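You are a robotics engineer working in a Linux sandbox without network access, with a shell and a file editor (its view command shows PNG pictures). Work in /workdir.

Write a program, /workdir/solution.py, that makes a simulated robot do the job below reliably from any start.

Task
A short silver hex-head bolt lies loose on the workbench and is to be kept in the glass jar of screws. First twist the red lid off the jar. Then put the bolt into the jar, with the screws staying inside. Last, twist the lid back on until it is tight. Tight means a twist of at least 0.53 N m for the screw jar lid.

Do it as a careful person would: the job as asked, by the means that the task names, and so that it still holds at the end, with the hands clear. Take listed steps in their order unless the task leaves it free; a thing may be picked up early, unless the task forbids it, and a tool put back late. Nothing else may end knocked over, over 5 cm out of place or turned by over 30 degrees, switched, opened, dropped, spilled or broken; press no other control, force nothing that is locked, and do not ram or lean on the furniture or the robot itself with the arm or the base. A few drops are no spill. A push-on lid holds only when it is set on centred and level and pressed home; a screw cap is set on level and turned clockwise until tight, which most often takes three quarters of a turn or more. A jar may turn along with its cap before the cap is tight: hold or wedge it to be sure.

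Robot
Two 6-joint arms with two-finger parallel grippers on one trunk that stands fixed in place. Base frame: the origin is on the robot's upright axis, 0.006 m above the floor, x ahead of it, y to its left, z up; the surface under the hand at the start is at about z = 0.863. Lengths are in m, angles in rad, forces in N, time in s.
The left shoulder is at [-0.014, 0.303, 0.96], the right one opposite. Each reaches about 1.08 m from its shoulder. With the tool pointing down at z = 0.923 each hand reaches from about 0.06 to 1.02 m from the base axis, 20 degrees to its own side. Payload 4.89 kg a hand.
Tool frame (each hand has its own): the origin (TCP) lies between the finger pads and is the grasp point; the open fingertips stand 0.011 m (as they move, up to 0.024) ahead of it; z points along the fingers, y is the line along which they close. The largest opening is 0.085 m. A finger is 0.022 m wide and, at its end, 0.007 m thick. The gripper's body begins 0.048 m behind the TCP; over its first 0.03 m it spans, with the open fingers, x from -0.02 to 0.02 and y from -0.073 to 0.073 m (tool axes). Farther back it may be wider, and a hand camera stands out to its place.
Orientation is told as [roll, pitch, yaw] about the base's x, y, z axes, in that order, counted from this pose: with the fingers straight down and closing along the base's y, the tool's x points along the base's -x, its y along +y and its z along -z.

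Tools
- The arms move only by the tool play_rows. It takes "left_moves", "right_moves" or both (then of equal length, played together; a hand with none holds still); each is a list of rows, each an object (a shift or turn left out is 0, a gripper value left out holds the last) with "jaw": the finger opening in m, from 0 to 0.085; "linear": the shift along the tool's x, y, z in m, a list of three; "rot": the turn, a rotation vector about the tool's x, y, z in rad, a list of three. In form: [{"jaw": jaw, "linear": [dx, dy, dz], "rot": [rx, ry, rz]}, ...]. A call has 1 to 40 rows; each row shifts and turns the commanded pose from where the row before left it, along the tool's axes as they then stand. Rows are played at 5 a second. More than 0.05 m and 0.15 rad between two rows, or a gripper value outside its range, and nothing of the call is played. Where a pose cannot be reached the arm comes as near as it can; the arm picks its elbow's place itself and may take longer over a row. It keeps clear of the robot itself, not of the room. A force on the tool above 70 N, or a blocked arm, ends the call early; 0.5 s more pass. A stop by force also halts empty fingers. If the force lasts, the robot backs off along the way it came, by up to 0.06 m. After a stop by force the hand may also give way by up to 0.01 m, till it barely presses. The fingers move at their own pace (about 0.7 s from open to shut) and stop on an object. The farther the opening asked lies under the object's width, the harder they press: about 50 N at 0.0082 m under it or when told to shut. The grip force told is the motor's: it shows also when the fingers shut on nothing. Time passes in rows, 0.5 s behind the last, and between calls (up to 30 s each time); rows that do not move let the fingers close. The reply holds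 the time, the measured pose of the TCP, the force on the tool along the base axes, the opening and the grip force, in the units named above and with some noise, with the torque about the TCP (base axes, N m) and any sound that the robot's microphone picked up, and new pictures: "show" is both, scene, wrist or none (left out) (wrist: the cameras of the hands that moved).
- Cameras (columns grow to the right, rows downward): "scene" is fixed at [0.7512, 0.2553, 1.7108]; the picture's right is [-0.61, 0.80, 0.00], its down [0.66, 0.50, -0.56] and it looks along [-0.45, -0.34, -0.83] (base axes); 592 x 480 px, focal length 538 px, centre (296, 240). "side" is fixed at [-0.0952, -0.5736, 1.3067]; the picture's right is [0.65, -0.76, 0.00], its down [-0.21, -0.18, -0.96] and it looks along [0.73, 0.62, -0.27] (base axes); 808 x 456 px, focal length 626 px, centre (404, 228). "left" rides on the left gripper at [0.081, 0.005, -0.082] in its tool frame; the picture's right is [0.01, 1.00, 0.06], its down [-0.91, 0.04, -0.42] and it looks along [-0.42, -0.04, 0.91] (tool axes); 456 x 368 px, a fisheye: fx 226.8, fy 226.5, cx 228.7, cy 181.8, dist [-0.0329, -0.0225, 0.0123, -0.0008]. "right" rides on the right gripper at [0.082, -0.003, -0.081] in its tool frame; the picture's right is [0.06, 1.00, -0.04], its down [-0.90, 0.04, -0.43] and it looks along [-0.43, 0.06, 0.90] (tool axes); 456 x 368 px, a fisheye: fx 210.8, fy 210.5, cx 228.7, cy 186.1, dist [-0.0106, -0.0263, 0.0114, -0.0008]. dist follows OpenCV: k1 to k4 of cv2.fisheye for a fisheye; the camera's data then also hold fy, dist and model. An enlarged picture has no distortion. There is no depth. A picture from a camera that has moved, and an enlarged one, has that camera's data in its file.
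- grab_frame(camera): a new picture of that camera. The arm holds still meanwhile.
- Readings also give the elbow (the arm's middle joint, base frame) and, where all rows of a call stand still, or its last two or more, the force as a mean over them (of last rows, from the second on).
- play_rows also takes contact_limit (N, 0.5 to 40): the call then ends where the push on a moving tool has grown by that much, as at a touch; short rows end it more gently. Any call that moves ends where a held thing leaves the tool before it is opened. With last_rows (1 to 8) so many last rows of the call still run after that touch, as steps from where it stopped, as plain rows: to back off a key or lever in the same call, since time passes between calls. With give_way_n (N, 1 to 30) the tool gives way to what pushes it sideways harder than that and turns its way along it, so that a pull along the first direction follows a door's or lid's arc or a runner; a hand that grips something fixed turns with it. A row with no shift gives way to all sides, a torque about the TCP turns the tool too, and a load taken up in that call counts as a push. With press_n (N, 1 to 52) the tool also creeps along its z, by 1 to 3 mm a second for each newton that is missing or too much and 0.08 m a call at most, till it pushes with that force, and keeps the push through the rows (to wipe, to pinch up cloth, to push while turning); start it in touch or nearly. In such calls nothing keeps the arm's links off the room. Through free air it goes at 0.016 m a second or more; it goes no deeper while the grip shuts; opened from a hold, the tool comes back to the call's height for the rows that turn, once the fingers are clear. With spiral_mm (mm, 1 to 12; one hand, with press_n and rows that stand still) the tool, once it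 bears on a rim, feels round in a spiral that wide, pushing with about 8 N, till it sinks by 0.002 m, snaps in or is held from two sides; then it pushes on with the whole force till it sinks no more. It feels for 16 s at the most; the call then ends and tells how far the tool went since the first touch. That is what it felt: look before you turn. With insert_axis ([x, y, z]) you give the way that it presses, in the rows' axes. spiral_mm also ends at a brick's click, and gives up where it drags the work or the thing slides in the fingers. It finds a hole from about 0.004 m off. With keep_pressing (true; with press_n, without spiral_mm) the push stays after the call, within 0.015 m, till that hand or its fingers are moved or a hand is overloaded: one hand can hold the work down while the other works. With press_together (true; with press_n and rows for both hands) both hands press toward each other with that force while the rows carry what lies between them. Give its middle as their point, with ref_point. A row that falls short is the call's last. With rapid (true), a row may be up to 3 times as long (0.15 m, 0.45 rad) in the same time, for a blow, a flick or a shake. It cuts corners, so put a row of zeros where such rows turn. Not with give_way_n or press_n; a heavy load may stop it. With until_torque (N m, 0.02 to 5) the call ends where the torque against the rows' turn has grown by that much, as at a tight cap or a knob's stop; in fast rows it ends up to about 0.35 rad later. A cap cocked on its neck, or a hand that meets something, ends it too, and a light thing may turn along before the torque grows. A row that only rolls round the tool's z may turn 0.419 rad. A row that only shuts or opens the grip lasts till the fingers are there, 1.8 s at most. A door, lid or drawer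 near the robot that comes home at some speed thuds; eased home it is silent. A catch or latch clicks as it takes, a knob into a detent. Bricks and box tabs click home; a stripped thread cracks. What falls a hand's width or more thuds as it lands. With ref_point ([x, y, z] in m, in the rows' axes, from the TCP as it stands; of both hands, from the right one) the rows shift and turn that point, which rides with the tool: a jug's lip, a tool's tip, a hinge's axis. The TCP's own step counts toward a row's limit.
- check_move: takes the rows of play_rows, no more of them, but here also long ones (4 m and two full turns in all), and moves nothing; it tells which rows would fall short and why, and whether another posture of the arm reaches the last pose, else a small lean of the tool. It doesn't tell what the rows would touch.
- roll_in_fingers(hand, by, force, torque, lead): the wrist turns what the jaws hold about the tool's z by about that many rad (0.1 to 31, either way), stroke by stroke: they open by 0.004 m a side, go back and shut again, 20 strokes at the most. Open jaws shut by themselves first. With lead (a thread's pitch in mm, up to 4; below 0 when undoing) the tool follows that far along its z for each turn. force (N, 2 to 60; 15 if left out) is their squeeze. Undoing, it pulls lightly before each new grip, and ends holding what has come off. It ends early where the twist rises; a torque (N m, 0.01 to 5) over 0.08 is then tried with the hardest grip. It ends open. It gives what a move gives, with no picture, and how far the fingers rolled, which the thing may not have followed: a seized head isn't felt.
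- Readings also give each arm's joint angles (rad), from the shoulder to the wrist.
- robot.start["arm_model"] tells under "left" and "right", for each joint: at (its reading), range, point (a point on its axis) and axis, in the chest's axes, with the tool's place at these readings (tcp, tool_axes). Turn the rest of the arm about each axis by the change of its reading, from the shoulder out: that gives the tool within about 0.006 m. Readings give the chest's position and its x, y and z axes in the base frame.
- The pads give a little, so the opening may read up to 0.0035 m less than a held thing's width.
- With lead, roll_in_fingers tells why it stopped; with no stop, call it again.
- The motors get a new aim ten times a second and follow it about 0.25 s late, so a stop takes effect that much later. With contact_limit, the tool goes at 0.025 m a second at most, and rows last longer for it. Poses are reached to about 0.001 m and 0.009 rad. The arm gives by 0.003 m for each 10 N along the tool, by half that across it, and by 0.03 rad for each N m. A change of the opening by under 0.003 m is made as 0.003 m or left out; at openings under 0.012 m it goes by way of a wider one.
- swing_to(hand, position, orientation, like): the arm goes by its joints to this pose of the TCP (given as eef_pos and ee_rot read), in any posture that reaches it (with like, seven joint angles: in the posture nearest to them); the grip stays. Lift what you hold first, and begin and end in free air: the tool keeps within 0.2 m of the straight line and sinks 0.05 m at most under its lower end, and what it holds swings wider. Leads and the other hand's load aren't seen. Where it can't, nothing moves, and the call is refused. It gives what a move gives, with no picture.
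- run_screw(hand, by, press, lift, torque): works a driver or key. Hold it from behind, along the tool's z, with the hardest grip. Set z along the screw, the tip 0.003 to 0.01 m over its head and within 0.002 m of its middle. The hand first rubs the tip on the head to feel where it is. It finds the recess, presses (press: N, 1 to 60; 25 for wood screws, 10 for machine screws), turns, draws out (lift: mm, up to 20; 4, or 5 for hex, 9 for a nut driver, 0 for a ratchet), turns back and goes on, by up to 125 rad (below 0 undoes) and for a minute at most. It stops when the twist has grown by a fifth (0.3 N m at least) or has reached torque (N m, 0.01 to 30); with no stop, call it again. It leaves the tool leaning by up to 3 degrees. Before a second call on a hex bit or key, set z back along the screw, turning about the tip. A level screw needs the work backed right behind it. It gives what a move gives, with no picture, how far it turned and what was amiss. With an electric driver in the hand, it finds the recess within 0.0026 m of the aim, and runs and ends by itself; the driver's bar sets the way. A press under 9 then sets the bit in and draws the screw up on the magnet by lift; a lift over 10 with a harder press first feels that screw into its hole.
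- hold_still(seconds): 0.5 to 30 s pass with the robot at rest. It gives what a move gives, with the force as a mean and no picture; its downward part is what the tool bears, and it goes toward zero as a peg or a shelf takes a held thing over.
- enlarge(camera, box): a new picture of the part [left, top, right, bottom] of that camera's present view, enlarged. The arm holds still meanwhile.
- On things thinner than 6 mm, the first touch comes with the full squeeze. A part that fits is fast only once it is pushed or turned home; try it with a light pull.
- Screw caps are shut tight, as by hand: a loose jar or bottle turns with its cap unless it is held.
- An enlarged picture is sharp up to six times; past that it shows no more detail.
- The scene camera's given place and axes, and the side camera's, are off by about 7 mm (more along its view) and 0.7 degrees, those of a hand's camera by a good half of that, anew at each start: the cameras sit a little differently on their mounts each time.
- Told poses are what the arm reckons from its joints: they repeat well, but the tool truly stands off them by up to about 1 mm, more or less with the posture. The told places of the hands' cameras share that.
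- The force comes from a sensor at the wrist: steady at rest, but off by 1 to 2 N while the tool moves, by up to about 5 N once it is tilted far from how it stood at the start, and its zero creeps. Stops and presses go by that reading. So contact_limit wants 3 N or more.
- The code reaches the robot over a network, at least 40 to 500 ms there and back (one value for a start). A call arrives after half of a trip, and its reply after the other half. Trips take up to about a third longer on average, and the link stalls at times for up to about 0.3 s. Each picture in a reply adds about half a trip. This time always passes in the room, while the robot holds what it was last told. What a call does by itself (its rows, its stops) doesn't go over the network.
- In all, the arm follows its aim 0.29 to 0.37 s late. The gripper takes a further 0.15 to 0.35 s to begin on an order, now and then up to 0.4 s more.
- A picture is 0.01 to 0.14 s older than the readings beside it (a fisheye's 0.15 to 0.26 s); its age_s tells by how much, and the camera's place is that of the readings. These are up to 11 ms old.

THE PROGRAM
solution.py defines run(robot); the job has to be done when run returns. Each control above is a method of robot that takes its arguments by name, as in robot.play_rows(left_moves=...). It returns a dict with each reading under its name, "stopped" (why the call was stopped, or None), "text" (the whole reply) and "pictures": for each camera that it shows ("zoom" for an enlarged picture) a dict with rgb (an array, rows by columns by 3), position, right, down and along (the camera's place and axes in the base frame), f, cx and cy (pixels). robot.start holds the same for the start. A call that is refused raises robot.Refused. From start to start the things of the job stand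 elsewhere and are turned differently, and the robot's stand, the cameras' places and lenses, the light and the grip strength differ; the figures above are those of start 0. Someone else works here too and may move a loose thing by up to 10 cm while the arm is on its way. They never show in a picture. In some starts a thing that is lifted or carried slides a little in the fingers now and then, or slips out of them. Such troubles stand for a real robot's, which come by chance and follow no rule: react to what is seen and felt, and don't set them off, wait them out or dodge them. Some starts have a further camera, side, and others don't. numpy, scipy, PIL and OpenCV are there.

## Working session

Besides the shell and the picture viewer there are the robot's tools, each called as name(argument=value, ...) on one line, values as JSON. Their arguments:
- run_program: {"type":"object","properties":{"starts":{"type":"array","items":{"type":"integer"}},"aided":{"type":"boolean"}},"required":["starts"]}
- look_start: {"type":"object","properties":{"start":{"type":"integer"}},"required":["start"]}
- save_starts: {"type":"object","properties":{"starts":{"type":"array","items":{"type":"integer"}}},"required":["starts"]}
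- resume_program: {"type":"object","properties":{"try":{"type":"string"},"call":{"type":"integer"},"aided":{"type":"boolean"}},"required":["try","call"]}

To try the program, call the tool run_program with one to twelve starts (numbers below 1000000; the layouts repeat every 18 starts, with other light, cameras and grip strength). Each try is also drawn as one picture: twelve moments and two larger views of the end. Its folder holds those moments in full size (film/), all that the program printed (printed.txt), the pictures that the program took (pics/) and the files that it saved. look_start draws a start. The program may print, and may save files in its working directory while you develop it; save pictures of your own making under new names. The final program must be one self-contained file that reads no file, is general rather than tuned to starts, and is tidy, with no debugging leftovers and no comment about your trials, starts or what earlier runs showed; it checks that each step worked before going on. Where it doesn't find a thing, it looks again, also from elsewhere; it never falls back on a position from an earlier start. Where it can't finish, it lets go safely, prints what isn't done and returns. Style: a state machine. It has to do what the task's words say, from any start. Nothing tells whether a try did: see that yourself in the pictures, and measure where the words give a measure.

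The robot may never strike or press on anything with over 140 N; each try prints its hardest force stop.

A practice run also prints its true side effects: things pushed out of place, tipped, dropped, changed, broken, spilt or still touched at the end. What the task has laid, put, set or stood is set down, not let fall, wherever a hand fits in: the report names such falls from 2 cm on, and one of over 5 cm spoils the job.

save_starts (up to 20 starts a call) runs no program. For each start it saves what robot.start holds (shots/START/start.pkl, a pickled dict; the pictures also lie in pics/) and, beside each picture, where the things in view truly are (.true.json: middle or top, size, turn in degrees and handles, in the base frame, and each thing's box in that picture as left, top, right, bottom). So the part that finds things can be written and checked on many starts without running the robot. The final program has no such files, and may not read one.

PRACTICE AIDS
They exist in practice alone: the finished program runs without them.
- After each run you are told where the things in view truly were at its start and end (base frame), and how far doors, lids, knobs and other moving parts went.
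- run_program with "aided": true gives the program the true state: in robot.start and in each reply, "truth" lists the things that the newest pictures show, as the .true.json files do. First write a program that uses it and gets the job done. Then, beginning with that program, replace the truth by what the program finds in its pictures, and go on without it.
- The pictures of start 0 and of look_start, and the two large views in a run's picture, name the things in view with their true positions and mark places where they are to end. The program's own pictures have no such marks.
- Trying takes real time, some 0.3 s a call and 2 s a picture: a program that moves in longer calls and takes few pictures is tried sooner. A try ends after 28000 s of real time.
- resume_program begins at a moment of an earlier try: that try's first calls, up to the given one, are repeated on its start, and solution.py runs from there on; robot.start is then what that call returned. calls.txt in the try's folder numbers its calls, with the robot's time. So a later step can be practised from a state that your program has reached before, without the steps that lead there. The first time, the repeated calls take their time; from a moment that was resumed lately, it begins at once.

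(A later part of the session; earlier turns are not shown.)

```bash
cd /workdir && cat dev/p4_job.py | head -520
```

```text
# ---------------------------------------------------------------- the workplace

class Workplace:
    """What is known of the bench and the things on it, and how the hands look and get about there."""

    YAWS = np.arange(36) * math.pi / 18

    def __init__(self, robot):
        self.robot = robot
        readings = dict(robot.start)
        self.hands = [Hand(robot, readings, side) for side in ("left", "right")]
        self.worker, self.holder = self.hands
        self.bench = BENCH_Z
        self.map = None
        self.jar = None    # the middle of its foot
        self.lid = None    # the middle of its top, while it lies on the bench
        self.bolt = None   # x, y, z and the heading from head to tip, while it is on the bench
        self.no_bolt_at = []

    # -- keeping clear

    def over_jar(self, height, shift=0.0):
        return at_height(self.jar, self.bench + height) + shift

    def obstacles(self, hand, shift=None):
        """Balls for the other arm and the jar, as they are or after the holder has slid the jar by shift."""
        other = self.holder if hand is self.worker else self.worker
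        q = other.joints if shift is None else other.solve(other.p + shift, other.R)
        balls = list(other.balls(q, other.width))
        if self.jar is not None:
            foot = self.over_jar(0.0, 0.0 if shift is None else shift)
            balls += [[*(foot + UP * z), JAR_RADIUS + 0.002] for z in (0.015, 0.04, 0.06)]
            balls += [[*(foot + UP * 0.09 + 0.02 * heading(a)), 0.015] for a in self.YAWS[::4]]
        return np.array(balls)

    def crowding(self, balls):
        """How far the balls reach into other things on the bench, or toward the wall and the room's sides."""
        worst = np.max(abs(balls[:, 1]) + balls[:, 3]) - 0.60
        if self.map is not None:
            low = balls[balls[:, 2] - balls[:, 3] < self.bench + 0.08]
            worst = max(worst, np.max(self.map.depth(balls) + balls[:, 3]) - 0.40, *(low[:, 3] - self.map.room(low)))
        return max(worst, 0.0)

    def best_pose(self, hand, poses, jaw, cost, least_gap=0.012, shift=None):
        """Of the poses that the hand can come down to past the jar and the other arm, the roomiest and cheapest."""
        others, rated = self.obstacles(hand, shift), []
        for p, R in poses:
            q = hand.solve(p, R)
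            if q is not None:
                balls = hand.balls(q, jaw)
                gap = min(gap_between(balls + [0, 0, up, 0], others) for up in (0.0, 0.02, 0.04, 0.07, 0.1))
                if gap >= least_gap:
                    rated.append((cost(q, balls) + 100 * self.crowding(balls) - 60 * min(gap, 0.04), p, R))
        best = min(rated, key=lambda r: r[0], default=[math.inf])
        return best[1:] if best[0] < math.inf else None

    @staticmethod
    def least_turn(hand):
        return lambda q, balls: 0.3 * abs(q[6] - hand.joints[6])

    def route(self, hand, p, R, z):
        """Poses up to the height z, across and down to p; the tool turns the way that its joints allow."""
        a, b = at_height(hand.p, max(z, hand.p[2])), at_height(p, max(z, p[2]))
        qa, qb = hand.kinematics.inverse(a, hand.R, hand.flip), hand.kinematics.inverse(b, R, hand.flip)
        if qa is None or qb is None:
            return None
        shares = np.linspace(0, 1, 17)
        axes = [hand.kinematics.forward(qa + (qb - qa) * s)[2] for s in shares]
        rate = 16 * max(np.linalg.norm(turn_between(u, v)) for u, v in zip(axes, axes[1:]))
        step = 0.025 if hand.load else 0.04
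        count = max(1, math.ceil(rate / 0.14), math.ceil(np.linalg.norm(b - a) / step))
        across = [(a + (b - a) * s, hand.kinematics.forward(qa + (qb - qa) * s)[2]) for s in np.arange(1, count) / count]
        up = [(x, hand.R) for x in np.linspace(hand.p, a, math.ceil((a[2] - hand.p[2]) / step) + 1)[1:]]
        down = [(x, R) for x in np.linspace(b, p, math.ceil((b[2] - p[2]) / step) + 1)]
        return up + across + down

    def travel(self, hand, p, R, jaw=None):
        """Bring a hand to a pose by the lowest route that is clear."""
        if jaw is not None and jaw < hand.width - 0.012:
            hand.set_jaw(jaw)
        others, opening, rated = self.obstacles(hand), jaw or hand.width, []
        for height in (0.05, 0.09, 0.14, 0.18, 0.23, 0.28, 0.34):
            poses = self.route(hand, p, R, self.bench + height)
            postures = [hand.kinematics.inverse(*pose, hand.flip) for pose in poses or []]
            if poses and all(q is not None for q in postures):
                balls = np.array([hand.balls(q, opening) for q in postures])
                lowest = np.min(balls[..., 2] - balls[..., 3], axis=1)
                balls = balls.reshape(-1, 4)
                gap = gap_between(balls, others)
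                if gap > 0.002 and lowest.min() >= min(self.bench, lowest[0], lowest[-1]):
                    rated.append((height + 20 * self.crowding(balls) - 20 * min(gap, 0.02), poses))
        if not rated:
            raise Stuck(f"the {hand.side} hand has no clear way")
        if not hand.follow(min(rated, key=lambda r: r[0])[1], jaw=jaw, settle=2):
            raise Stuck(f"the {self.side} arm was stopped on its way")
        hand.true_up()

    def rest_pose(self, hand):
        places = [np.array([0.36, hand.outward * y, self.bench + 0.33]) for y in (0.30, 0.35, 0.40, 0.45)]
        return next((p for p in places if self.jar is None or apart(p, self.jar) > 0.33), places[-1]), tool_axes(0.0)

    # -- looking

    def pictures(self, hands):
        return [View("scene", self.robot.grab_frame(camera="scene")["pictures"]["scene"])] + [hand.picture() for hand in hands]

    def enlarged(self, view, place, half=0.06):
        pixels = view.project([place + half * heading(a) for a in self.YAWS])
        box = np.clip([pixels.min(0), pixels.max(0)], 0, view.size).round().astype(int)
        data = self.robot.enlarge(camera=view.name, box=box.ravel().tolist())["pictures"]["zoom"]
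        return View(view.name, data, view.correction)

    def search(self, hands, find):
        """Apply find to new pictures, from where the hands are and then from elsewhere over the bench."""
        found = find(self.pictures(hands))
        for x, y in ((0.52, 0.28), (0.60, 0.05), (0.50, -0.12), (0.66, 0.34), (0.38, 0.32)):
            for hand in hands:
                if found is None:
                    place = np.array([x, hand.outward * y, self.bench + 0.28])
                    pose = self.best_pose(hand, [(place, tool_axes(a)) for a in self.YAWS], 0.085, lambda q, _: abs(q[6]), 0.04)
                    if pose:
                        self.travel(hand, *pose, jaw=0.085)
                        found = find(self.pictures(hands))
        return found

    def spot_bolt(self, views):
        """Check the likely places in enlarged pictures until one holds the bolt."""
        for place in bolt_candidates(views, self.bench):
            if self.map is not None and self.map.depth(place) < -0.03:
                continue
            seeing = [view for view in views if view.shows(view.project(place), 8)]
            seeing.sort(key=lambda view: -view.focal[0] * (view.position - place)[2] ** 3 / np.sum((view.position - place) ** 2) ** 2)
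            for view in seeing[:2]:
                likeness, bolt = match_bolt(self.enlarged(view, place), place)
                if likeness > (0.76 if any(apart(bolt, empty) < 0.02 for empty in self.no_bolt_at) else 0.68):
                    return bolt
        return None

    def look_poses(self, hand, place):
        """Poses that have the hand's camera straight above a place."""
        return [(at_height(place - R @ hand.camera, place[2] + LOOK_HEIGHT), R) for R in map(tool_axes, self.YAWS)]

    def measure(self, hand, fit, place, cost=None):
        """Look straight down on a thing. Gives what fit makes of it, or None, and the picture."""
        for _ in range(3):
            poses = self.look_poses(hand, place[:3])
            choices = (self.best_pose(hand, [(p + UP * extra, R) for p, R in poses], hand.width, cost or self.least_turn(hand))
                       for extra in (0.0, 0.06, 0.12))
            pose = next(filter(None, choices), None)
            if pose is None:
                raise Stuck(f"the {hand.side} hand can't get its camera over the place")
            self.travel(hand, *pose)
            view = self.enlarged(hand.picture(), place[:3])
            found = fit(view, place[:3])
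            note('measured', fit.__name__, found)  # DEV
            if found is None or apart(found, place) < 0.015:
                return found, view
            place = found
        return None, view

    def calibrate(self, hand, top):
        """Measure the lid with the hand turned three ways; the differences tell how its camera truly sits."""
        hand.camera_error, rows, seen = np.zeros(3), [], []
        for roll in np.array([1.8, 0.0, -1.8]) * np.sign(hand.joints[6] or 1.0):
            top, _ = self.measure(hand, fit_circle, top, lambda q, _: 3 * abs(q[6] - roll))
            if top is None:
                return None
            rows.append(np.c_[np.eye(2), -hand.R[:2, :2]])
            seen.append(top[:2])
        rows, seen = np.vstack(rows), np.concatenate(seen)
        fit = np.linalg.solve(rows.T @ rows + np.diag([0, 0, 0.01, 0.01]), rows.T @ seen)
        note('calibrated', fit, rows @ fit - seen)  # DEV
        if np.max(abs(rows @ fit - seen)) > 0.002 or np.linalg.norm(fit[2:]) > 0.016:
            return None
        hand.camera_error, hand.calibrated = np.array([*fit[2:], 0.0]), True
        return at_height(fit, top[2])

    # -- choosing grips and places

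    def hold_pose(self, bearing, back=0.0, up=0.0, shift=0.0):
        """The holder's pose with its fingers round the jar, pointing along bearing, camera on top."""
        p = self.over_jar(HOLD_HEIGHT + up, shift) - (0.002 + back) * heading(bearing)
        return p, tool_axes(bearing + math.pi, math.pi / 2 - HOLD_DIP)

    def hold_bearings(self):
        """Bearings on which the holder can come at the jar, the best first."""
        hand, rated = self.holder, []
        bolt = np.array([[*self.bolt[:3], BOLT_LENGTH / 2]])
        for bearing in -hand.outward * np.arange(-0.7, 1.3, 0.05):
            way = [hand.solve(*self.hold_pose(bearing, *offset), -1) for offset in ((0, 0), (HOLD_STANDOFF, 0), (HOLD_STANDOFF, 0.19))]
            if any(q is None for q in way):
                continue
            balls = np.vstack([hand.balls(q, 0.085) for q in way[:2]])
            cost = abs(bearing + 0.4 * hand.outward) + 40 * self.crowding(balls) - 60 * min(gap_between(balls, bolt), 0.04)
            cost += max(6 * max(q[3] - 2.55, 0) + 4 * max(0.7 - abs(math.sin(q[5])), 0) for q in way)
            rated.append((cost, bearing))
        return [bearing for _, bearing in sorted(rated)]

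    def worker_reaches_jar(self, shift=0.0):
        poses = self.look_poses(self.worker, self.over_jar(LID_TOP, shift))[::3]
        return np.mean([self.worker.solve(*pose) is not None for pose in poses]) > 0.65

    def slide_is_free(self, shift):
        """Whether the holder can slide the jar by shift without leaving the bench or meeting anything."""
        hand, gaps = self.holder, []
        loose = np.array([[*thing[:3], 0.032] for thing in (self.bolt, self.lid) if thing is not None])
        for share in np.linspace(0, 1, 7):
            q, foot = hand.solve(hand.p + shift * share, hand.R), self.over_jar(0.01, shift * share)
            if q is None:
                return False
            balls = np.vstack([hand.balls(q, hand.width), [*foot, JAR_RADIUS]])
            gaps.append([min(gap_between(balls, loose), 0.01), -self.crowding(balls + [0, 0, 0, 0.01])])
        depth, now = self.map.depth(foot), self.map.depth(self.jar)
        return np.all(np.array(gaps) >= np.array(gaps[0]) - 1e-4) and 0.07 <= depth <= max(now, 0.12)

    def jar_slide(self, suits):
        """The shortest free slide of the jar after which the worker reaches it and suits(shift) holds."""
        for distance in np.arange(0.03, 0.36, 0.02):
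            for shift in (distance * heading(a) for a in self.YAWS):
                if self.map.depth(self.jar + shift) >= 0.07 and self.worker_reaches_jar(shift) and self.slide_is_free(shift) and suits(shift):
                    return shift
        raise Stuck("there is no room to work round the jar")

    def lid_pose(self, top, shift=None, least_gap=0.006):
        """The worker's pose for taking or leaving the lid on the bench, with a free view of it if that can be."""
        hand, others = self.worker, self.obstacles(self.worker, shift)

        def cost(q, _):
            _, p, R = hand.kinematics.forward(q)
            sight = np.array([[*(p + R @ hand.camera * 0.6), 0.015]])
            return -0.3 * hand.room_to_twist(1, q) - 100 * min(gap_between(sight, others), 0.02)

        return self.best_pose(hand, [(top + UP * LID_GRIP, tool_axes(a)) for a in self.YAWS], 0.085, cost, least_gap, shift)

    def upright_pose(self, bolt, shift=None, least_gap=0.005):
        """The worker's pose for taking the bolt from straight above."""
        if stands(bolt):
            p, yaws = at_height(bolt, self.bench + BOLT_LENGTH - 0.013 + FINGERTIP), self.YAWS
        else:
            p, yaws = at_height(bolt[:3] + 0.004 * heading(bolt[3]), self.bench + FINGERTIP), (bolt[3], bolt[3] + math.pi)
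        return self.best_pose(self.worker, [(p, tool_axes(a)) for a in yaws], BOLT_OPEN, self.least_turn(self.worker), least_gap, shift)

    def slanted_pose(self, bolt, least_gap=0.01):
        """The worker's pose for taking the bolt's tip with the fingers' corners, so that it will hang head down."""
        R = tool_axes(bolt[3], BOLT_LEAN)
        p = at_height(bolt[:3] + 0.012 * heading(bolt[3]), self.bench) - R @ [-FINGER_HALF_WIDTH, 0, FINGERTIP]

        def cost(q, balls):
            low = balls[balls[:, 2] - balls[:, 3] < self.bench + 0.08]
            in_front = np.max(self.map.depth(low)) < max(0.18, self.map.depth(bolt) + 0.02)
            off_lid = gap_between(balls, np.array([[*(self.lid - UP * 0.04), 0.05]])) > 0
            return 0.0 if in_front and off_lid and self.crowding(balls) == 0 else math.inf

        return self.best_pose(self.worker, [(p, R)], BOLT_OPEN, cost, least_gap)

    def free_places(self, near, avoid):
        """Bare places on the bench's front strip that are in reach and away from some things, the best first."""
        places = self.map.places[::4, ::4].reshape(-1, 2)
        depth = self.map.depth(places)
        cost = apart(places, near) + 2 * abs(depth - 0.11) + 8 * np.maximum(0.08 - self.map.room(places), 0)
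        fit = (depth > 0.075) & (depth < 0.19) & (self.map.room(places) > 0.045)
        fit &= apart(places, self.worker.kinematics.point[0]) < 0.78
        for thing in avoid:
            fit &= apart(places, thing) > 0.11
        return [at_height(p, self.bench) for p in places[fit][np.argsort(cost[fit])]]

    def parking_pose(self):
        for place in self.free_places(self.jar, [self.jar] + ([] if self.bolt is None else [self.bolt])):
            pose = self.lid_pose(place + UP * LID_HEIGHT, least_gap=0.025)
            if pose:
                return pose
        raise Stuck("there is no free place to set things down")

    def laying_pose(self, grip):
        """Where to bring the upright grip so that the bolt lies well for the slanted one."""
        places = self.free_places(self.bolt, [self.jar, self.lid])[:240:4]
        for place in places:
            for angle in sorted(wrap(self.YAWS), key=abs):
                bolts = [np.array([*place, self.bolt[3] + angle + error]) for error in (0, -0.15, 0.15)]
                if all(self.slanted_pose(bolt, 0.025) for bolt in bolts):
                    spin = turn(UP * angle)
                    pose = (place + spin @ (grip[0] - at_height(self.bolt, self.bench)), spin @ grip[1])
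                    if self.best_pose(self.worker, [pose], BOLT_OPEN, lambda q, _: 0.0):
                        return pose
        raise Stuck("there is no free place to take the bolt afresh")

    def twisting_axes(self, sense):
        """Tool axes over the jar that leave the wrist nearly a full turn in that sense."""
        hand, p = self.worker, self.over_jar(LID_TOP + LID_GRIP)
        reached = [R for R in map(tool_axes, self.YAWS) if hand.solve(p, R) is not None]
        if not reached:
            raise Stuck("the jar's lid is out of reach")
        return min(reached, key=lambda R: abs(hand.room_to_twist(-sense, hand.solve(p, R)) - 0.3))


# ---------------------------------------------------------------- the state machine

class Job(Workplace):
    """Each state does one step, checks it and returns the next state."""

    MOST_VISITS = 8

    def __init__(self, robot):
        super().__init__(robot)
        self.bearing = None       # on which the holder has come down to the jar
        self.slides = []          # by which the jar has been slid from its place
        self.screws_alone = None  # how the open jar looks without the bolt
        self.bolt_let_go = False
        self.lid_as_taken = None  # how the lid sat in the fingers before it was lifted
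        self.turned = 0.0         # how far the lid has been screwed on
        self.opened = self.bolt_inside = self.tight = False

    def run(self):
        state, visits = self.survey, Counter()
        try:
            while state:
                visits[state.__name__] += 1
                note('STATE', state.__name__)  # DEV
                if visits[state.__name__] > self.MOST_VISITS:
                    raise Stuck(f"the step '{state.__name__.replace('_', ' ')}' keeps failing")
                try:
                    state = state()
                except Slipped:
                    state = self.recover
            print("Done: the bolt is in the jar and the lid is tight.")
        except (Stuck, self.robot.Refused) as trouble:
            self.give_up(trouble)

    def survey(self):
        """Find the jar and the bolt, map the bench and share out the work."""
        views = []

        def find(pictures):
            views.extend(pictures)
            top = find_lid(pictures, self.bench + LID_TOP)
            self.jar = self.jar if top is None else at_height(top, self.bench)
            self.bolt = self.spot_bolt(pictures) if self.bolt is None else self.bolt
            return None if self.jar is None or self.bolt is None else True

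        self.jar = self.bolt = None
        if not self.search(self.hands, find):
            raise Stuck(f"the {'jar' if self.jar is None else 'bolt'} wasn't found")
        self.map = BenchMap(views, self.bench, self.jar, self.bolt)
        self.worker, self.holder = sorted(self.hands, key=lambda hand: (
            apart(self.bolt, hand.kinematics.point[0]) > 0.82, hand.outward * (self.jar[1] - self.bolt[1])))
        note('survey', self.jar, self.bolt, self.worker.side, self.map.edge, self.map.inward)  # DEV
        self.travel(self.worker, *self.rest_pose(self.worker))
        return self.measure_jar

    def measure_jar(self):
        """Take the jar's place with the holder's camera and its height with the holder's fingertips."""
        hand = self.holder
        top = self.calibrate(hand, self.over_jar(LID_TOP))
        if top is None:
            return self.start_over
        self.jar = at_height(top, self.bench)
        self.travel(hand, top + UP * (FINGERTIP + 0.035), hand.R, jaw=0.016)
        touched = hand.touch_down(top[2] + FINGERTIP - 0.03)
        bench = hand.read("eef_pos")[2] - FINGERTIP - LID_TOP
        hand.rise(0.1, jaw=0.085)
        if not touched or abs(bench - BENCH_Z) > 0.028:
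            return self.start_over
        self.bench = bench
        self.bolt[2] = bench + SHANK / 2
        note('bench', bench)  # DEV
        return self.hold_jar

    def start_over(self):
        """The jar isn't where it was: clear the view and look afresh."""
        self.withdraw_holder()
        p, R = np.array([0.45, self.holder.outward * 0.3, self.bench + 0.33]), tool_axes(0.0)
        if self.holder.flip == 1:
            self.travel(self.holder, p, R, jaw=0.085)
        else:
            self.travel(self.worker, *self.rest_pose(self.worker), jaw=0.085)
            self.holder.swing(p, R, 1)
        return self.survey

    def hold_jar(self):
        """Grip the jar from the side, seeing on the way that it is still there."""
        hand = self.holder
        for bearing in self.hold_bearings()[:24:3]:
            try:
                hand.swing(*self.hold_pose(bearing, HOLD_STANDOFF, 0.19), -1)
                break
            except self.robot.Refused:
                continue
        else:
            raise Stuck("the jar can't be gripped from the side")
        note('bearing', bearing, hand.joints)  # DEV
        top = self.over_jar(LID_TOP)
        seen = find_lid(self.pictures([hand]), top[2])
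        if seen is not None and apart(seen, top) > 0.025:
            return self.start_over
        self.bearing = bearing
        hand.move(self.hold_pose(bearing, HOLD_STANDOFF, 0.1)[0])
        if not hand.feel(self.hold_pose(bearing, HOLD_STANDOFF)[0], 8.0):
            return self.start_over
        seen = lid_from_the_side(hand.picture(), top)
        note('side', seen, None if seen is None else hand.R.T @ (seen - top))  # DEV
        if seen is None or np.any(abs(hand.R.T @ (seen - top))[1:] > [0.006, 0.016]):
            return self.start_over
        if not hand.feel(self.hold_pose(bearing)[0], 8.0):
            return self.start_over
        hand.set_jaw(0.05)
        if not hand.holds(2 * JAR_RADIUS, 0.006):
            return self.start_over
        if not self.worker_reaches_jar():
            self.slide_jar(self.jar_slide(lambda shift: True))
        return self.unscrew

    def slide_jar(self, shift):
        hand, before = self.holder, self.holder.p
        note('slide', shift)  # DEV
        arrived = hand.move(before + shift, step=0.005, contact_limit=15.0)
        self.slides.append(hand.p - before)
        self.jar = self.jar + self.slides[-1]
        if not arrived or not hand.holds(2 * JAR_RADIUS, 0.006):
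            raise Stuck("the jar couldn't be slid along the bench")

    def make_room(self, suits):
        """Slide the jar away from a thing that lies too near to it for the worker."""
        shift = self.jar_slide(suits)
        self.travel(self.worker, *self.rest_pose(self.worker))
        self.slide_jar(shift)

    def unscrew(self):
        """Give the lid most of a turn anticlockwise and try with a light pull whether it is off."""
        hand, top = self.worker, self.over_jar(LID_TOP)
        top = self.measure(hand, fit_circle, top)[0] if hand.calibrated else self.calibrate(hand, top)
        if top is None:
            return self.unscrew
        self.jar = at_height(top, self.bench)
        self.travel(hand, top + UP * 0.04, self.twisting_axes(-1), jaw=LID_OPEN)
        if self.grip_lid(top):
            hand.twist(-0.3, 0.03)
            hand.twist(0.15 - hand.room_to_twist(-1), 0.14)
            if hand.feel(hand.p + UP * 0.025, 6.0) and hand.holds(2 * LID_RADIUS, 0.005):
                hand.carry("lid")
                self.opened = True
                return self.park_lid
            self.leave_lid()
        return self.unscrew

    def grip_lid(self, top):
        """Feel down round the lid and close on it. If that fails the hand goes up again, empty."""
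        hand = self.worker
        if hand.feel(top + UP * LID_GRIP):
            hand.set_jaw(LID_SHUT)
            if hand.holds(2 * LID_RADIUS, 0.005):
                return True
        self.leave_lid()
        return False

    def leave_lid(self):
        self.worker.set_jaw(LID_OPEN)
        self.worker.rise(0.04)

    def set_down(self, pose, opening):
        """Lower what the worker carries until it bears on the bench, and let go of it."""
        hand, (p, R) = self.worker, pose
        self.travel(hand, p + UP * 0.025, R)
        if not hand.touch_down(self.bench + FINGERTIP - 0.01):
            raise Stuck("the bench wasn't felt under the hand")
        hand.set_jaw(opening)
        hand.rise(0.04)

    def park_lid(self):
        pose = self.parking_pose()
        self.set_down(pose, LID_OPEN)
        self.lid = at_height(pose[0], self.bench + LID_HEIGHT)
        return self.look_into_jar

    def look_into_jar(self):
        """Measure the open mouth, and see whether the bolt has joined the screws."""
        ring, view = self.measure(self.worker, fit_circle, self.over_jar(RING_TOP), lambda q, _: abs(self.worker.room_to_twist(1, q) - 4.5))
        if ring is None:
            return self.look_into_jar
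        self.jar = at_height(ring, self.bench)
        contents = jar_contents(view, ring)
        if not self.bolt_let_go:
            self.screws_alone = contents
        elif bolt_was_added(self.screws_alone, contents):
            self.bolt_inside, self.bolt = True, None
        self.bolt_let_go = False
        return self.take_lid if self.bolt is None else self.locate_bolt

    def locate_bolt(self):
        """Measure how the bolt lies and choose the way to take it."""
        hand = self.worker
        wanted = hand.kinematics.inverse(at_height(self.bolt, self.bench + 0.1), tool_axes(np.nan_to_num(self.bolt[3])))
        bolt, _ = self.measure(hand, fit_bolt, self.bolt, None if wanted is None else lambda q, _: 0.3 * abs(q[6] - wanted[6]))
        if bolt is None:
            self.no_bolt_at.append(self.bolt)
            self.bolt = self.search([hand], self.spot_bolt)
            return self.look_into_jar if self.bolt is None else self.locate_bolt
        self.bolt = bolt
        if not stands(bolt) and self.slanted_pose(bolt):
            return self.take_bolt
        if self.upright_pose(bolt):
            return self.take_bolt if stands(bolt) else self.relay_bolt
        self.make_room(lambda shift: self.upright_pose(bolt, shift, 0.015))
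        return self.look_into_jar

    def pinch_bolt(self, pose):
        """Feel down on both sides of the shank, close on it and lift. False if that missed."""
        hand, (p, R) = self.worker, pose
        self.travel(hand, p + UP * 0.05, R, jaw=BOLT_OPEN)
        if hand.feel(p + UP * 0.015):
            hand.touch_down(p[2] - (0.0 if stands(self.bolt) else 0.008))
        note('pinch', hand.p - p)  # DEV
        hand.rise(0.0013)
        hand.set_jaw(0.0)
        if hand.holds(SHANK, 0.003):
            hand.carry("bolt")
        else:
            hand.set_jaw(BOLT_OPEN)
        hand.rise(0.03)
        return hand.load is not None
```

```bash
cd /workdir && sed -n 520,700p dev/p4_job.py; cat dev/devtail.py dev/ed.py; cat sm.py lg pv.py
```

```text
    def relay_bolt(self):
        """Lay the bolt where there is room for the slanted grip."""
        grip = self.upright_pose(self.bolt)
        p, R = self.laying_pose(grip)
        if self.pinch_bolt(grip):
            self.set_down((p, R), BOLT_OPEN)
            self.bolt = np.array([*p[:2], self.bolt[2], self.bolt[3] - turn_between(grip[1], R)[2]])
        return self.locate_bolt

    def take_bolt(self):
        pose = self.upright_pose(self.bolt) if stands(self.bolt) else self.slanted_pose(self.bolt)
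        return self.insert_bolt if self.pinch_bolt(pose) else self.locate_bolt

    def insert_bolt(self):
        """Reach into the mouth with the bolt hanging head down, and let go of it at the screws."""
        hand = self.worker
        hand.rise(0.03)
        sideways = [tool_axes(self.bearing + a) for a in np.linspace(1.3, 2 * math.pi - 1.3, 15)]
        pose = self.best_pose(hand, [(self.over_jar(0.17), R) for R in sideways], SHANK, self.least_turn(hand), 0.0)
        if pose is None:
            raise Stuck("the jar's mouth is out of reach")
        R = pose[1]
        self.travel(hand, self.over_jar(0.18), R)
        self.enlarged(hand.picture(), hand.p - UP * 0.035, 0.045)  # DEV
        for aside in (0.006, 0.012, 0.0):
            hand.move(self.over_jar(0.17) - aside * R[:, 0])
            if hand.feel(self.over_jar(0.127) - aside * R[:, 0], 3.0) and hand.feel(self.over_jar(0.113) - 0.002 * R[:, 0], 3.0):
                hand.touch_down(self.bench + 0.088)
                note('release', hand.p[2] - self.bench)  # DEV
                hand.set_jaw(hand.width + 0.005)
                self.bolt_let_go = True
                hand.feel(hand.p + UP * 0.045, 10.0)
                hand.move(at_height(hand.p, self.bench + 0.17))
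                return self.look_into_jar
            hand.move(at_height(hand.p, self.bench + 0.17))
        p, R = self.parking_pose()
        self.set_down((p + UP * 0.04, R), BOLT_OPEN)
        self.bolt[:2] = p[:2]
        return self.look_into_jar

    def take_lid(self):
        hand = self.worker
        top, _ = self.measure(hand, fit_circle, self.lid)
        if top is None:
            return self.seek_lid
        self.lid = top
        pose = self.lid_pose(top)
        if pose is None:
            self.make_room(lambda shift: self.lid_pose(top, shift, 0.015))
            return self.look_into_jar
        self.travel(hand, pose[0] + UP * 0.04, pose[1], jaw=LID_OPEN)
        if not self.grip_lid(top):
            return self.take_lid
        hand.carry("lid")
        self.lid, self.lid_as_taken = None, self.lid_in_hand()
        hand.rise(0.02)
        return self.seat_lid

    def seek_lid(self):
        """The lid isn't where it was: it may have fallen back on the jar, or lie anywhere on the bench."""
        hand = self.worker
        top, view = self.measure(hand, fit_circle, self.over_jar(LID_TOP + 0.007))
        if top is not None and find_lid([view], top[2]) is not None:
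            return self.unscrew
        self.lid = self.search([hand], lambda views: find_lid(views, self.bench + LID_HEIGHT))
        if self.lid is None:
            raise Stuck("the lid wasn't found again")
        return self.look_into_jar

    def lid_in_hand(self):
        hand = self.worker
        return lid_in_fingers(self.enlarged(hand.picture(), hand.p + hand.R[:, 2] * 0.015, 0.05), *hand.measured())

    def seat_lid(self):
        """Set the lid level on the neck, however it has slid in the fingers; it has to sink to the thread's start."""
        hand, shut, level = self.worker, self.over_jar(LID_TOP), self.twisting_axes(1)
        self.travel(hand, shut + UP * 0.05, level)
        now = self.lid_in_hand()
        slid = np.zeros(4) if now is None or self.lid_as_taken is None else now - self.lid_as_taken
        note('slid', slid)  # DEV
        if np.any(abs(slid) > [0.012, 0.004, 0.015, 0.3]):
            return self.park_lid
        top, R = np.array([slid[0], 0.0, slid[2] + LID_GRIP]), level @ turn([0, -slid[3] * (abs(slid[3]) > 0.03), 0])

        def height():
            return (hand.p + hand.R @ top - shut)[2]

        hand.move(shut + UP * 0.025 - R @ top, R, step=0.01, settle=1)
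        hand.touch_down(hand.p[2] - 0.03)
        note('seat', height())  # DEV
        if height() > 0.006:
            hand.feel_round()
            note('seat', height())  # DEV
        if not -0.003 < height() < 0.007:
            hand.move(at_height(hand.p, shut[2] + 0.05), step=0.01)
            return self.park_lid
        seated = hand.p + hand.R @ top
        hand.set_jaw(LID_OPEN)
        hand.move(at_height(seated, shut[2] + 0.0025 + LID_GRIP), level, settle=1)
        self.turned = 0.0
        return self.tighten

    def tighten(self):
        """Run the lid down its thread, then add twist in small steps until it is well past tight or the grip gives."""
        hand = self.worker
        idle, room, twists, home = hand.read("ft_torque")[2], hand.room_to_twist(1), [0.0], False
        hand.set_jaw(LID_SHUT)
        if not hand.holds(2 * LID_RADIUS, 0.005):
            self.leave_lid()
            return self.seek_lid
        hand.rise(-0.001)
        while not home and hand.room_to_twist(1) > 0.15:
            if twists[-1] < 0.1:
                hand.twist(hand.room_to_twist(1) - 0.1, 0.03, until_torque=0.2)
            hand.twist(0.015, 0.015, settle=2)
            twists.append(hand.read("ft_torque")[2] - idle)
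            gives = len(twists) > 16 and max(twists[-16:]) < max(twists[:-16]) + 0.02
            home = twists[-1] >= TIGHTEN_TO or (gives and max(twists) > TIGHT)
        self.turned += room - hand.room_to_twist(1)
        note('twist', max(twists), len(twists), self.turned, np.round(twists, 2))  # DEV
        if home or self.turned > 10:
            self.leave_lid()
            # A lid that jams early is cocked; one that never tightens has missed the thread.
            self.tight = home and self.turned > 2.5
            return self.finish if self.tight else self.unscrew
        hand.set_jaw(LID_OPEN)
        hand.move(at_height(hand.p, self.bench + LID_TOP + LID_GRIP), hand.R @ turn([0, 0, -3.0]))
        return self.tighten

    def recover(self):
        """Something fell from the worker's fingers: let it come to rest, then find out where."""
        hand = self.worker
        fallen, hand.load = hand.load, None
        hand.rise(0.06, settle=5)
        hand.set_jaw(BOLT_OPEN)
        if fallen == "lid":
            return self.seek_lid
        self.bolt, self.bolt_let_go = np.array([*hand.p[:2], *self.bolt[2:]]), True
        return self.look_into_jar

    def withdraw_holder(self):
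        """Slide the jar back to its place, let go of it and take the hand away."""
        hand = self.holder
        if self.bearing is None:
            return
        for shift in self.slides[::-1]:
            self.slide_jar(-shift)
        self.slides = []
        hand.set_jaw(0.085)
        hand.move(at_height(self.hold_pose(self.bearing, HOLD_STANDOFF)[0], hand.p[2]), step=0.012)
        hand.move(at_height(hand.p, self.bench + HOLD_HEIGHT + 0.19))
        self.bearing = None

    def finish(self):
        if not self.bolt_inside:
            raise Stuck("the bolt was seen neither in the jar nor on the bench")
        self.travel(self.worker, *self.rest_pose(self.worker))
        self.withdraw_holder()

    def give_up(self, trouble):
        """Put down whatever is carried, take the hands away and say what is left undone."""
        def unload():
            if self.worker.load:
                p, R = self.parking_pose()
                self.set_down((p + UP * 0.04, R), LID_OPEN)

        for step in (unload, lambda: self.travel(self.worker, *self.rest_pose(self.worker)), self.withdraw_holder):
            try:
                step()
            except (Stuck, Slipped, self.robot.Refused) as more:
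                self.worker.load = None
                print(f"While letting go: {more}")
        steps = (("twisting the lid off", self.opened), ("putting the bolt in", self.bolt_inside), ("tightening the lid", self.tight))
        print(f"Stopped because {trouble}. Not done: {', '.join(name for name, done in steps if not done) or 'tidying up'}.")


def run(robot):
    Job(robot).run()


import pickle, time, traceback
np.set_printoptions(precision=4, suppress=True, linewidth=220)
_LOG = []
_R = [None]
def note(*a):
    _LOG.append(' '.join(f'{x:.4f}' if isinstance(x, (float, np.floating)) else str(x) for x in a))
    if a[0] == 'STATE' and _R[0]:
        _R[0].state = a[1]; _LOG[-1] += f'  #{_R[0].n} t={_R[0].clock} ' + _R[0].short()
class Spy:
    def __init__(self, robot):
        self.robot, self.start, self.Refused = robot, robot.start, robot.Refused
        self.truth, self.n, self.clock, self.state, self.views = {}, 0, 0, '', []
        self.see(robot.start)
    def see(self, r):
        for t in r.get('truth') or []: self.truth[t['name']] = t
    def short(self):
        return ' '.join(f"{n[-4:]}{t['centre']}y{t['yaw']:.0f}t{t['tilt']}" for n, t in self.truth.items() if 'jar' in n or 'bolt' in n)
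    def __getattr__(self, name):
        def call(**kw):
            try:
                r = getattr(self.robot, name)(**kw)
            except self.Refused as e:
                _LOG.append(f'  !REFUSED {name} {e}'); raise
            self.n += 1; self.see(r); self.clock = r.get('clock', self.clock)
            if name in ('play_rows', 'swing_to'):
                s = kw.get('hand') or ('left' if 'left_moves' in kw else 'right')
                ex = {k: v for k, v in r.items() if k not in self.start and k != 'truth' and 'mean' not in k and 'allow' not in k and 'stopped' not in k}
                _LOG.append(f"  .{self.n} {self.clock} {s[0]} n{len(kw.get(s + '_moves', []))} {r[s + '_eef_pos']} q6 {r[s + '_joint angles'][6]} w{r[s + '_gripper_width']} g{r[s + '_grasp_force']} f{r[s + '_force']} tz{r[s + '_ft_torque'][2]} {(r['stopped'] or '')[:110]} {self.short()}")
                if ex or (r['stopped'] and 'as was asked' not in r['stopped'] and 'torque grew' not in r['stopped']): _LOG.append(f"  !EXTRA #{self.n} {ex} {r['stopped']}")
            for c, v in (r.get('pictures') or {}).items():
                self.views.append((self.n, self.state, kw.get('camera'), c, {**v, 'rgb': cv2.imencode('.png', v['rgb'])[1]}, dict(self.truth)))
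            return r
        return call
def run(robot):
    spy = _R[0] = Spy(robot); t = time.process_time()
    try:
        globals().get('dev_job', Job)(spy).run()
    except Exception:
        _LOG.append('!CRASH ' + traceback.format_exc()); print(_LOG[-1])
    note('STATE', 'end'); note('cpu', time.process_time() - t)
    open('log.txt', 'w').write('\n'.join(_LOG) + '\n'); pickle.dump(spy.views, open('views.pkl', 'wb'))
class F:
    def __init__(s,p): s.p=p; s.t=open(p).read()
    def rep(s,a,b):
        assert s.t.count(a)==1,(s.t.count(a),a); s.t=s.t.replace(a,b)
    def span(s,a,b,new):
        assert s.t.count(a)==1,(s.t.count(a),a); i=s.t.index(a); j=s.t.index(b,i+1); s.t=s.t[:i]+new+s.t[j:]
    def save(s): open(s.p,'w').write(s.t)
import sys,re,glob,ast,numpy as np
# one line per try: states, key numbers, oddities
AB=dict(survey='sv',measure_jar='mj',hold_jar='hj',unscrew='un',park_lid='pk',look_into_jar='lk',locate_bolt='lb',relay_bolt='RL',take_bolt='tb',insert_bolt='in',take_lid='tl',seat_lid='se',tighten='ti',finish='fi',end='',locate_lid='ll')
for r in sys.argv[1:]:
  for d in sorted(glob.glob(f'/workdir/runs/{int(r):03d}_*'),key=lambda d:int(re.findall(r'start(\d+)',d)[0])):
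    L=open(d+'/log.txt').read().split('\n')
    st=[AB.get(l.split()[1],l.split()[1].upper()) for l in L if l.startswith('STATE')]
    g=lambda k:[l.split(' ',1)[1] for l in L if l.startswith(k+' ')]
    tw=g('twist'); 
    # truth jumps while not in hand
    ev=[];prev={}
    for l in L:
        m=re.match(r'  \.(\d+) ',l)
        if not m: continue
        w=re.search(r' w([\d.]+) g([\d.]+)',l)
        for n,c,y,t in re.findall(r'(jar|bolt|lid)(\[[^]]*\])y(-?\d+)t(\d+)',l):
            c=np.array(ast.literal_eval(c))
            if n in prev and np.linalg.norm(c[:2]-prev[n][:2])>.012 and abs(c[2]-prev[n][2])<.002: ev.append(f'{n}MOVED{np.linalg.norm(c-prev[n]):.2f}@{m.group(1)}')
            prev[n]=c
    print(d.split('_')[-1][5:],' '.join(st),'tw',[' '.join(y[:4] for y in x.split()[:3]) for x in tw],'seat',[round(float(x)*1000,1) for x in g('seat')],'slid',[x for x in [np.round(np.array(x.strip('[]').split(),float)*1000).astype(int).tolist() for x in g('slid')] if max(map(abs,x[:3]))>1 or abs(x[3])>25],'add',[x[:4] for x in g('added')],*ev,*[re.sub(r'stopped in row|; the commanded.*','',l.strip())[:110] for l in L if '!' in l[:4]], 't',re.findall(r't=([\d.]+)',[l for l in L if l.startswith('STATE end')][0])[0], open(d+'/printed.txt').read().strip()[:70].replace('Done: the bolt is in the jar and the lid is tight.','OK'))
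#!/bin/bash
# lg RUN START [v] : short log
d=/workdir/runs/$(printf %03d $((10#$1)))_start$2
if [ "$3" = v ]; then sed -E 's/ +jar\[/ J[/; s/stopped in row ([0-9]+) \([a-z]+ hand\): the force on the tool changed[^J]*/TOUCH\1 /; s/, /,/g; s/([^0-9])0\./\1./g' $d/log.txt | cut -c1-250; else grep -v '^  \.' $d/log.txt | sed -E 's/ +jar\[[^]]*\][^ ]*//; s/, /,/g; s/ +/ /g; s/([^0-9])0\./\1./g' | cut -c1-200; fi
import sys,pickle,cv2,numpy as np
# pv.py COLS H run:start:filter ... ; filter = comma list of call numbers or state name
cols,H=int(sys.argv[1]),int(sys.argv[2]); ims=[]
for a in sys.argv[3:]:
    r,s,f=a.split(':'); V=pickle.load(open(f'/workdir/runs/{int(r):03d}_start{s}/views.pkl','rb'))
    for n,st,cam,c,d,t in V:
        if (f[0].isdigit() and str(n) in f.split(',')) or (st==f and c=='zoom'):
            im=cv2.imdecode(d['rgb'],1)[...,::-1]; k=H/max(im.shape[:2]); im=cv2.resize(im,None,fx=k,fy=k,interpolation=cv2.INTER_AREA)
            o=np.zeros((H,H,3),np.uint8); o[:im.shape[0],:im.shape[1]]=im[:H,:H]
            cv2.putText(o,f'{s}#{n} {cam}',(2,14),0,.5,(255,255,255),1); ims.append(o)
while len(ims)%cols: ims.append(ims[0]*0)
cv2.imwrite('/workdir/pics/m.png',np.vstack([np.hstack(ims[i:i+cols]) for i in range(0,len(ims),cols)]))
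```

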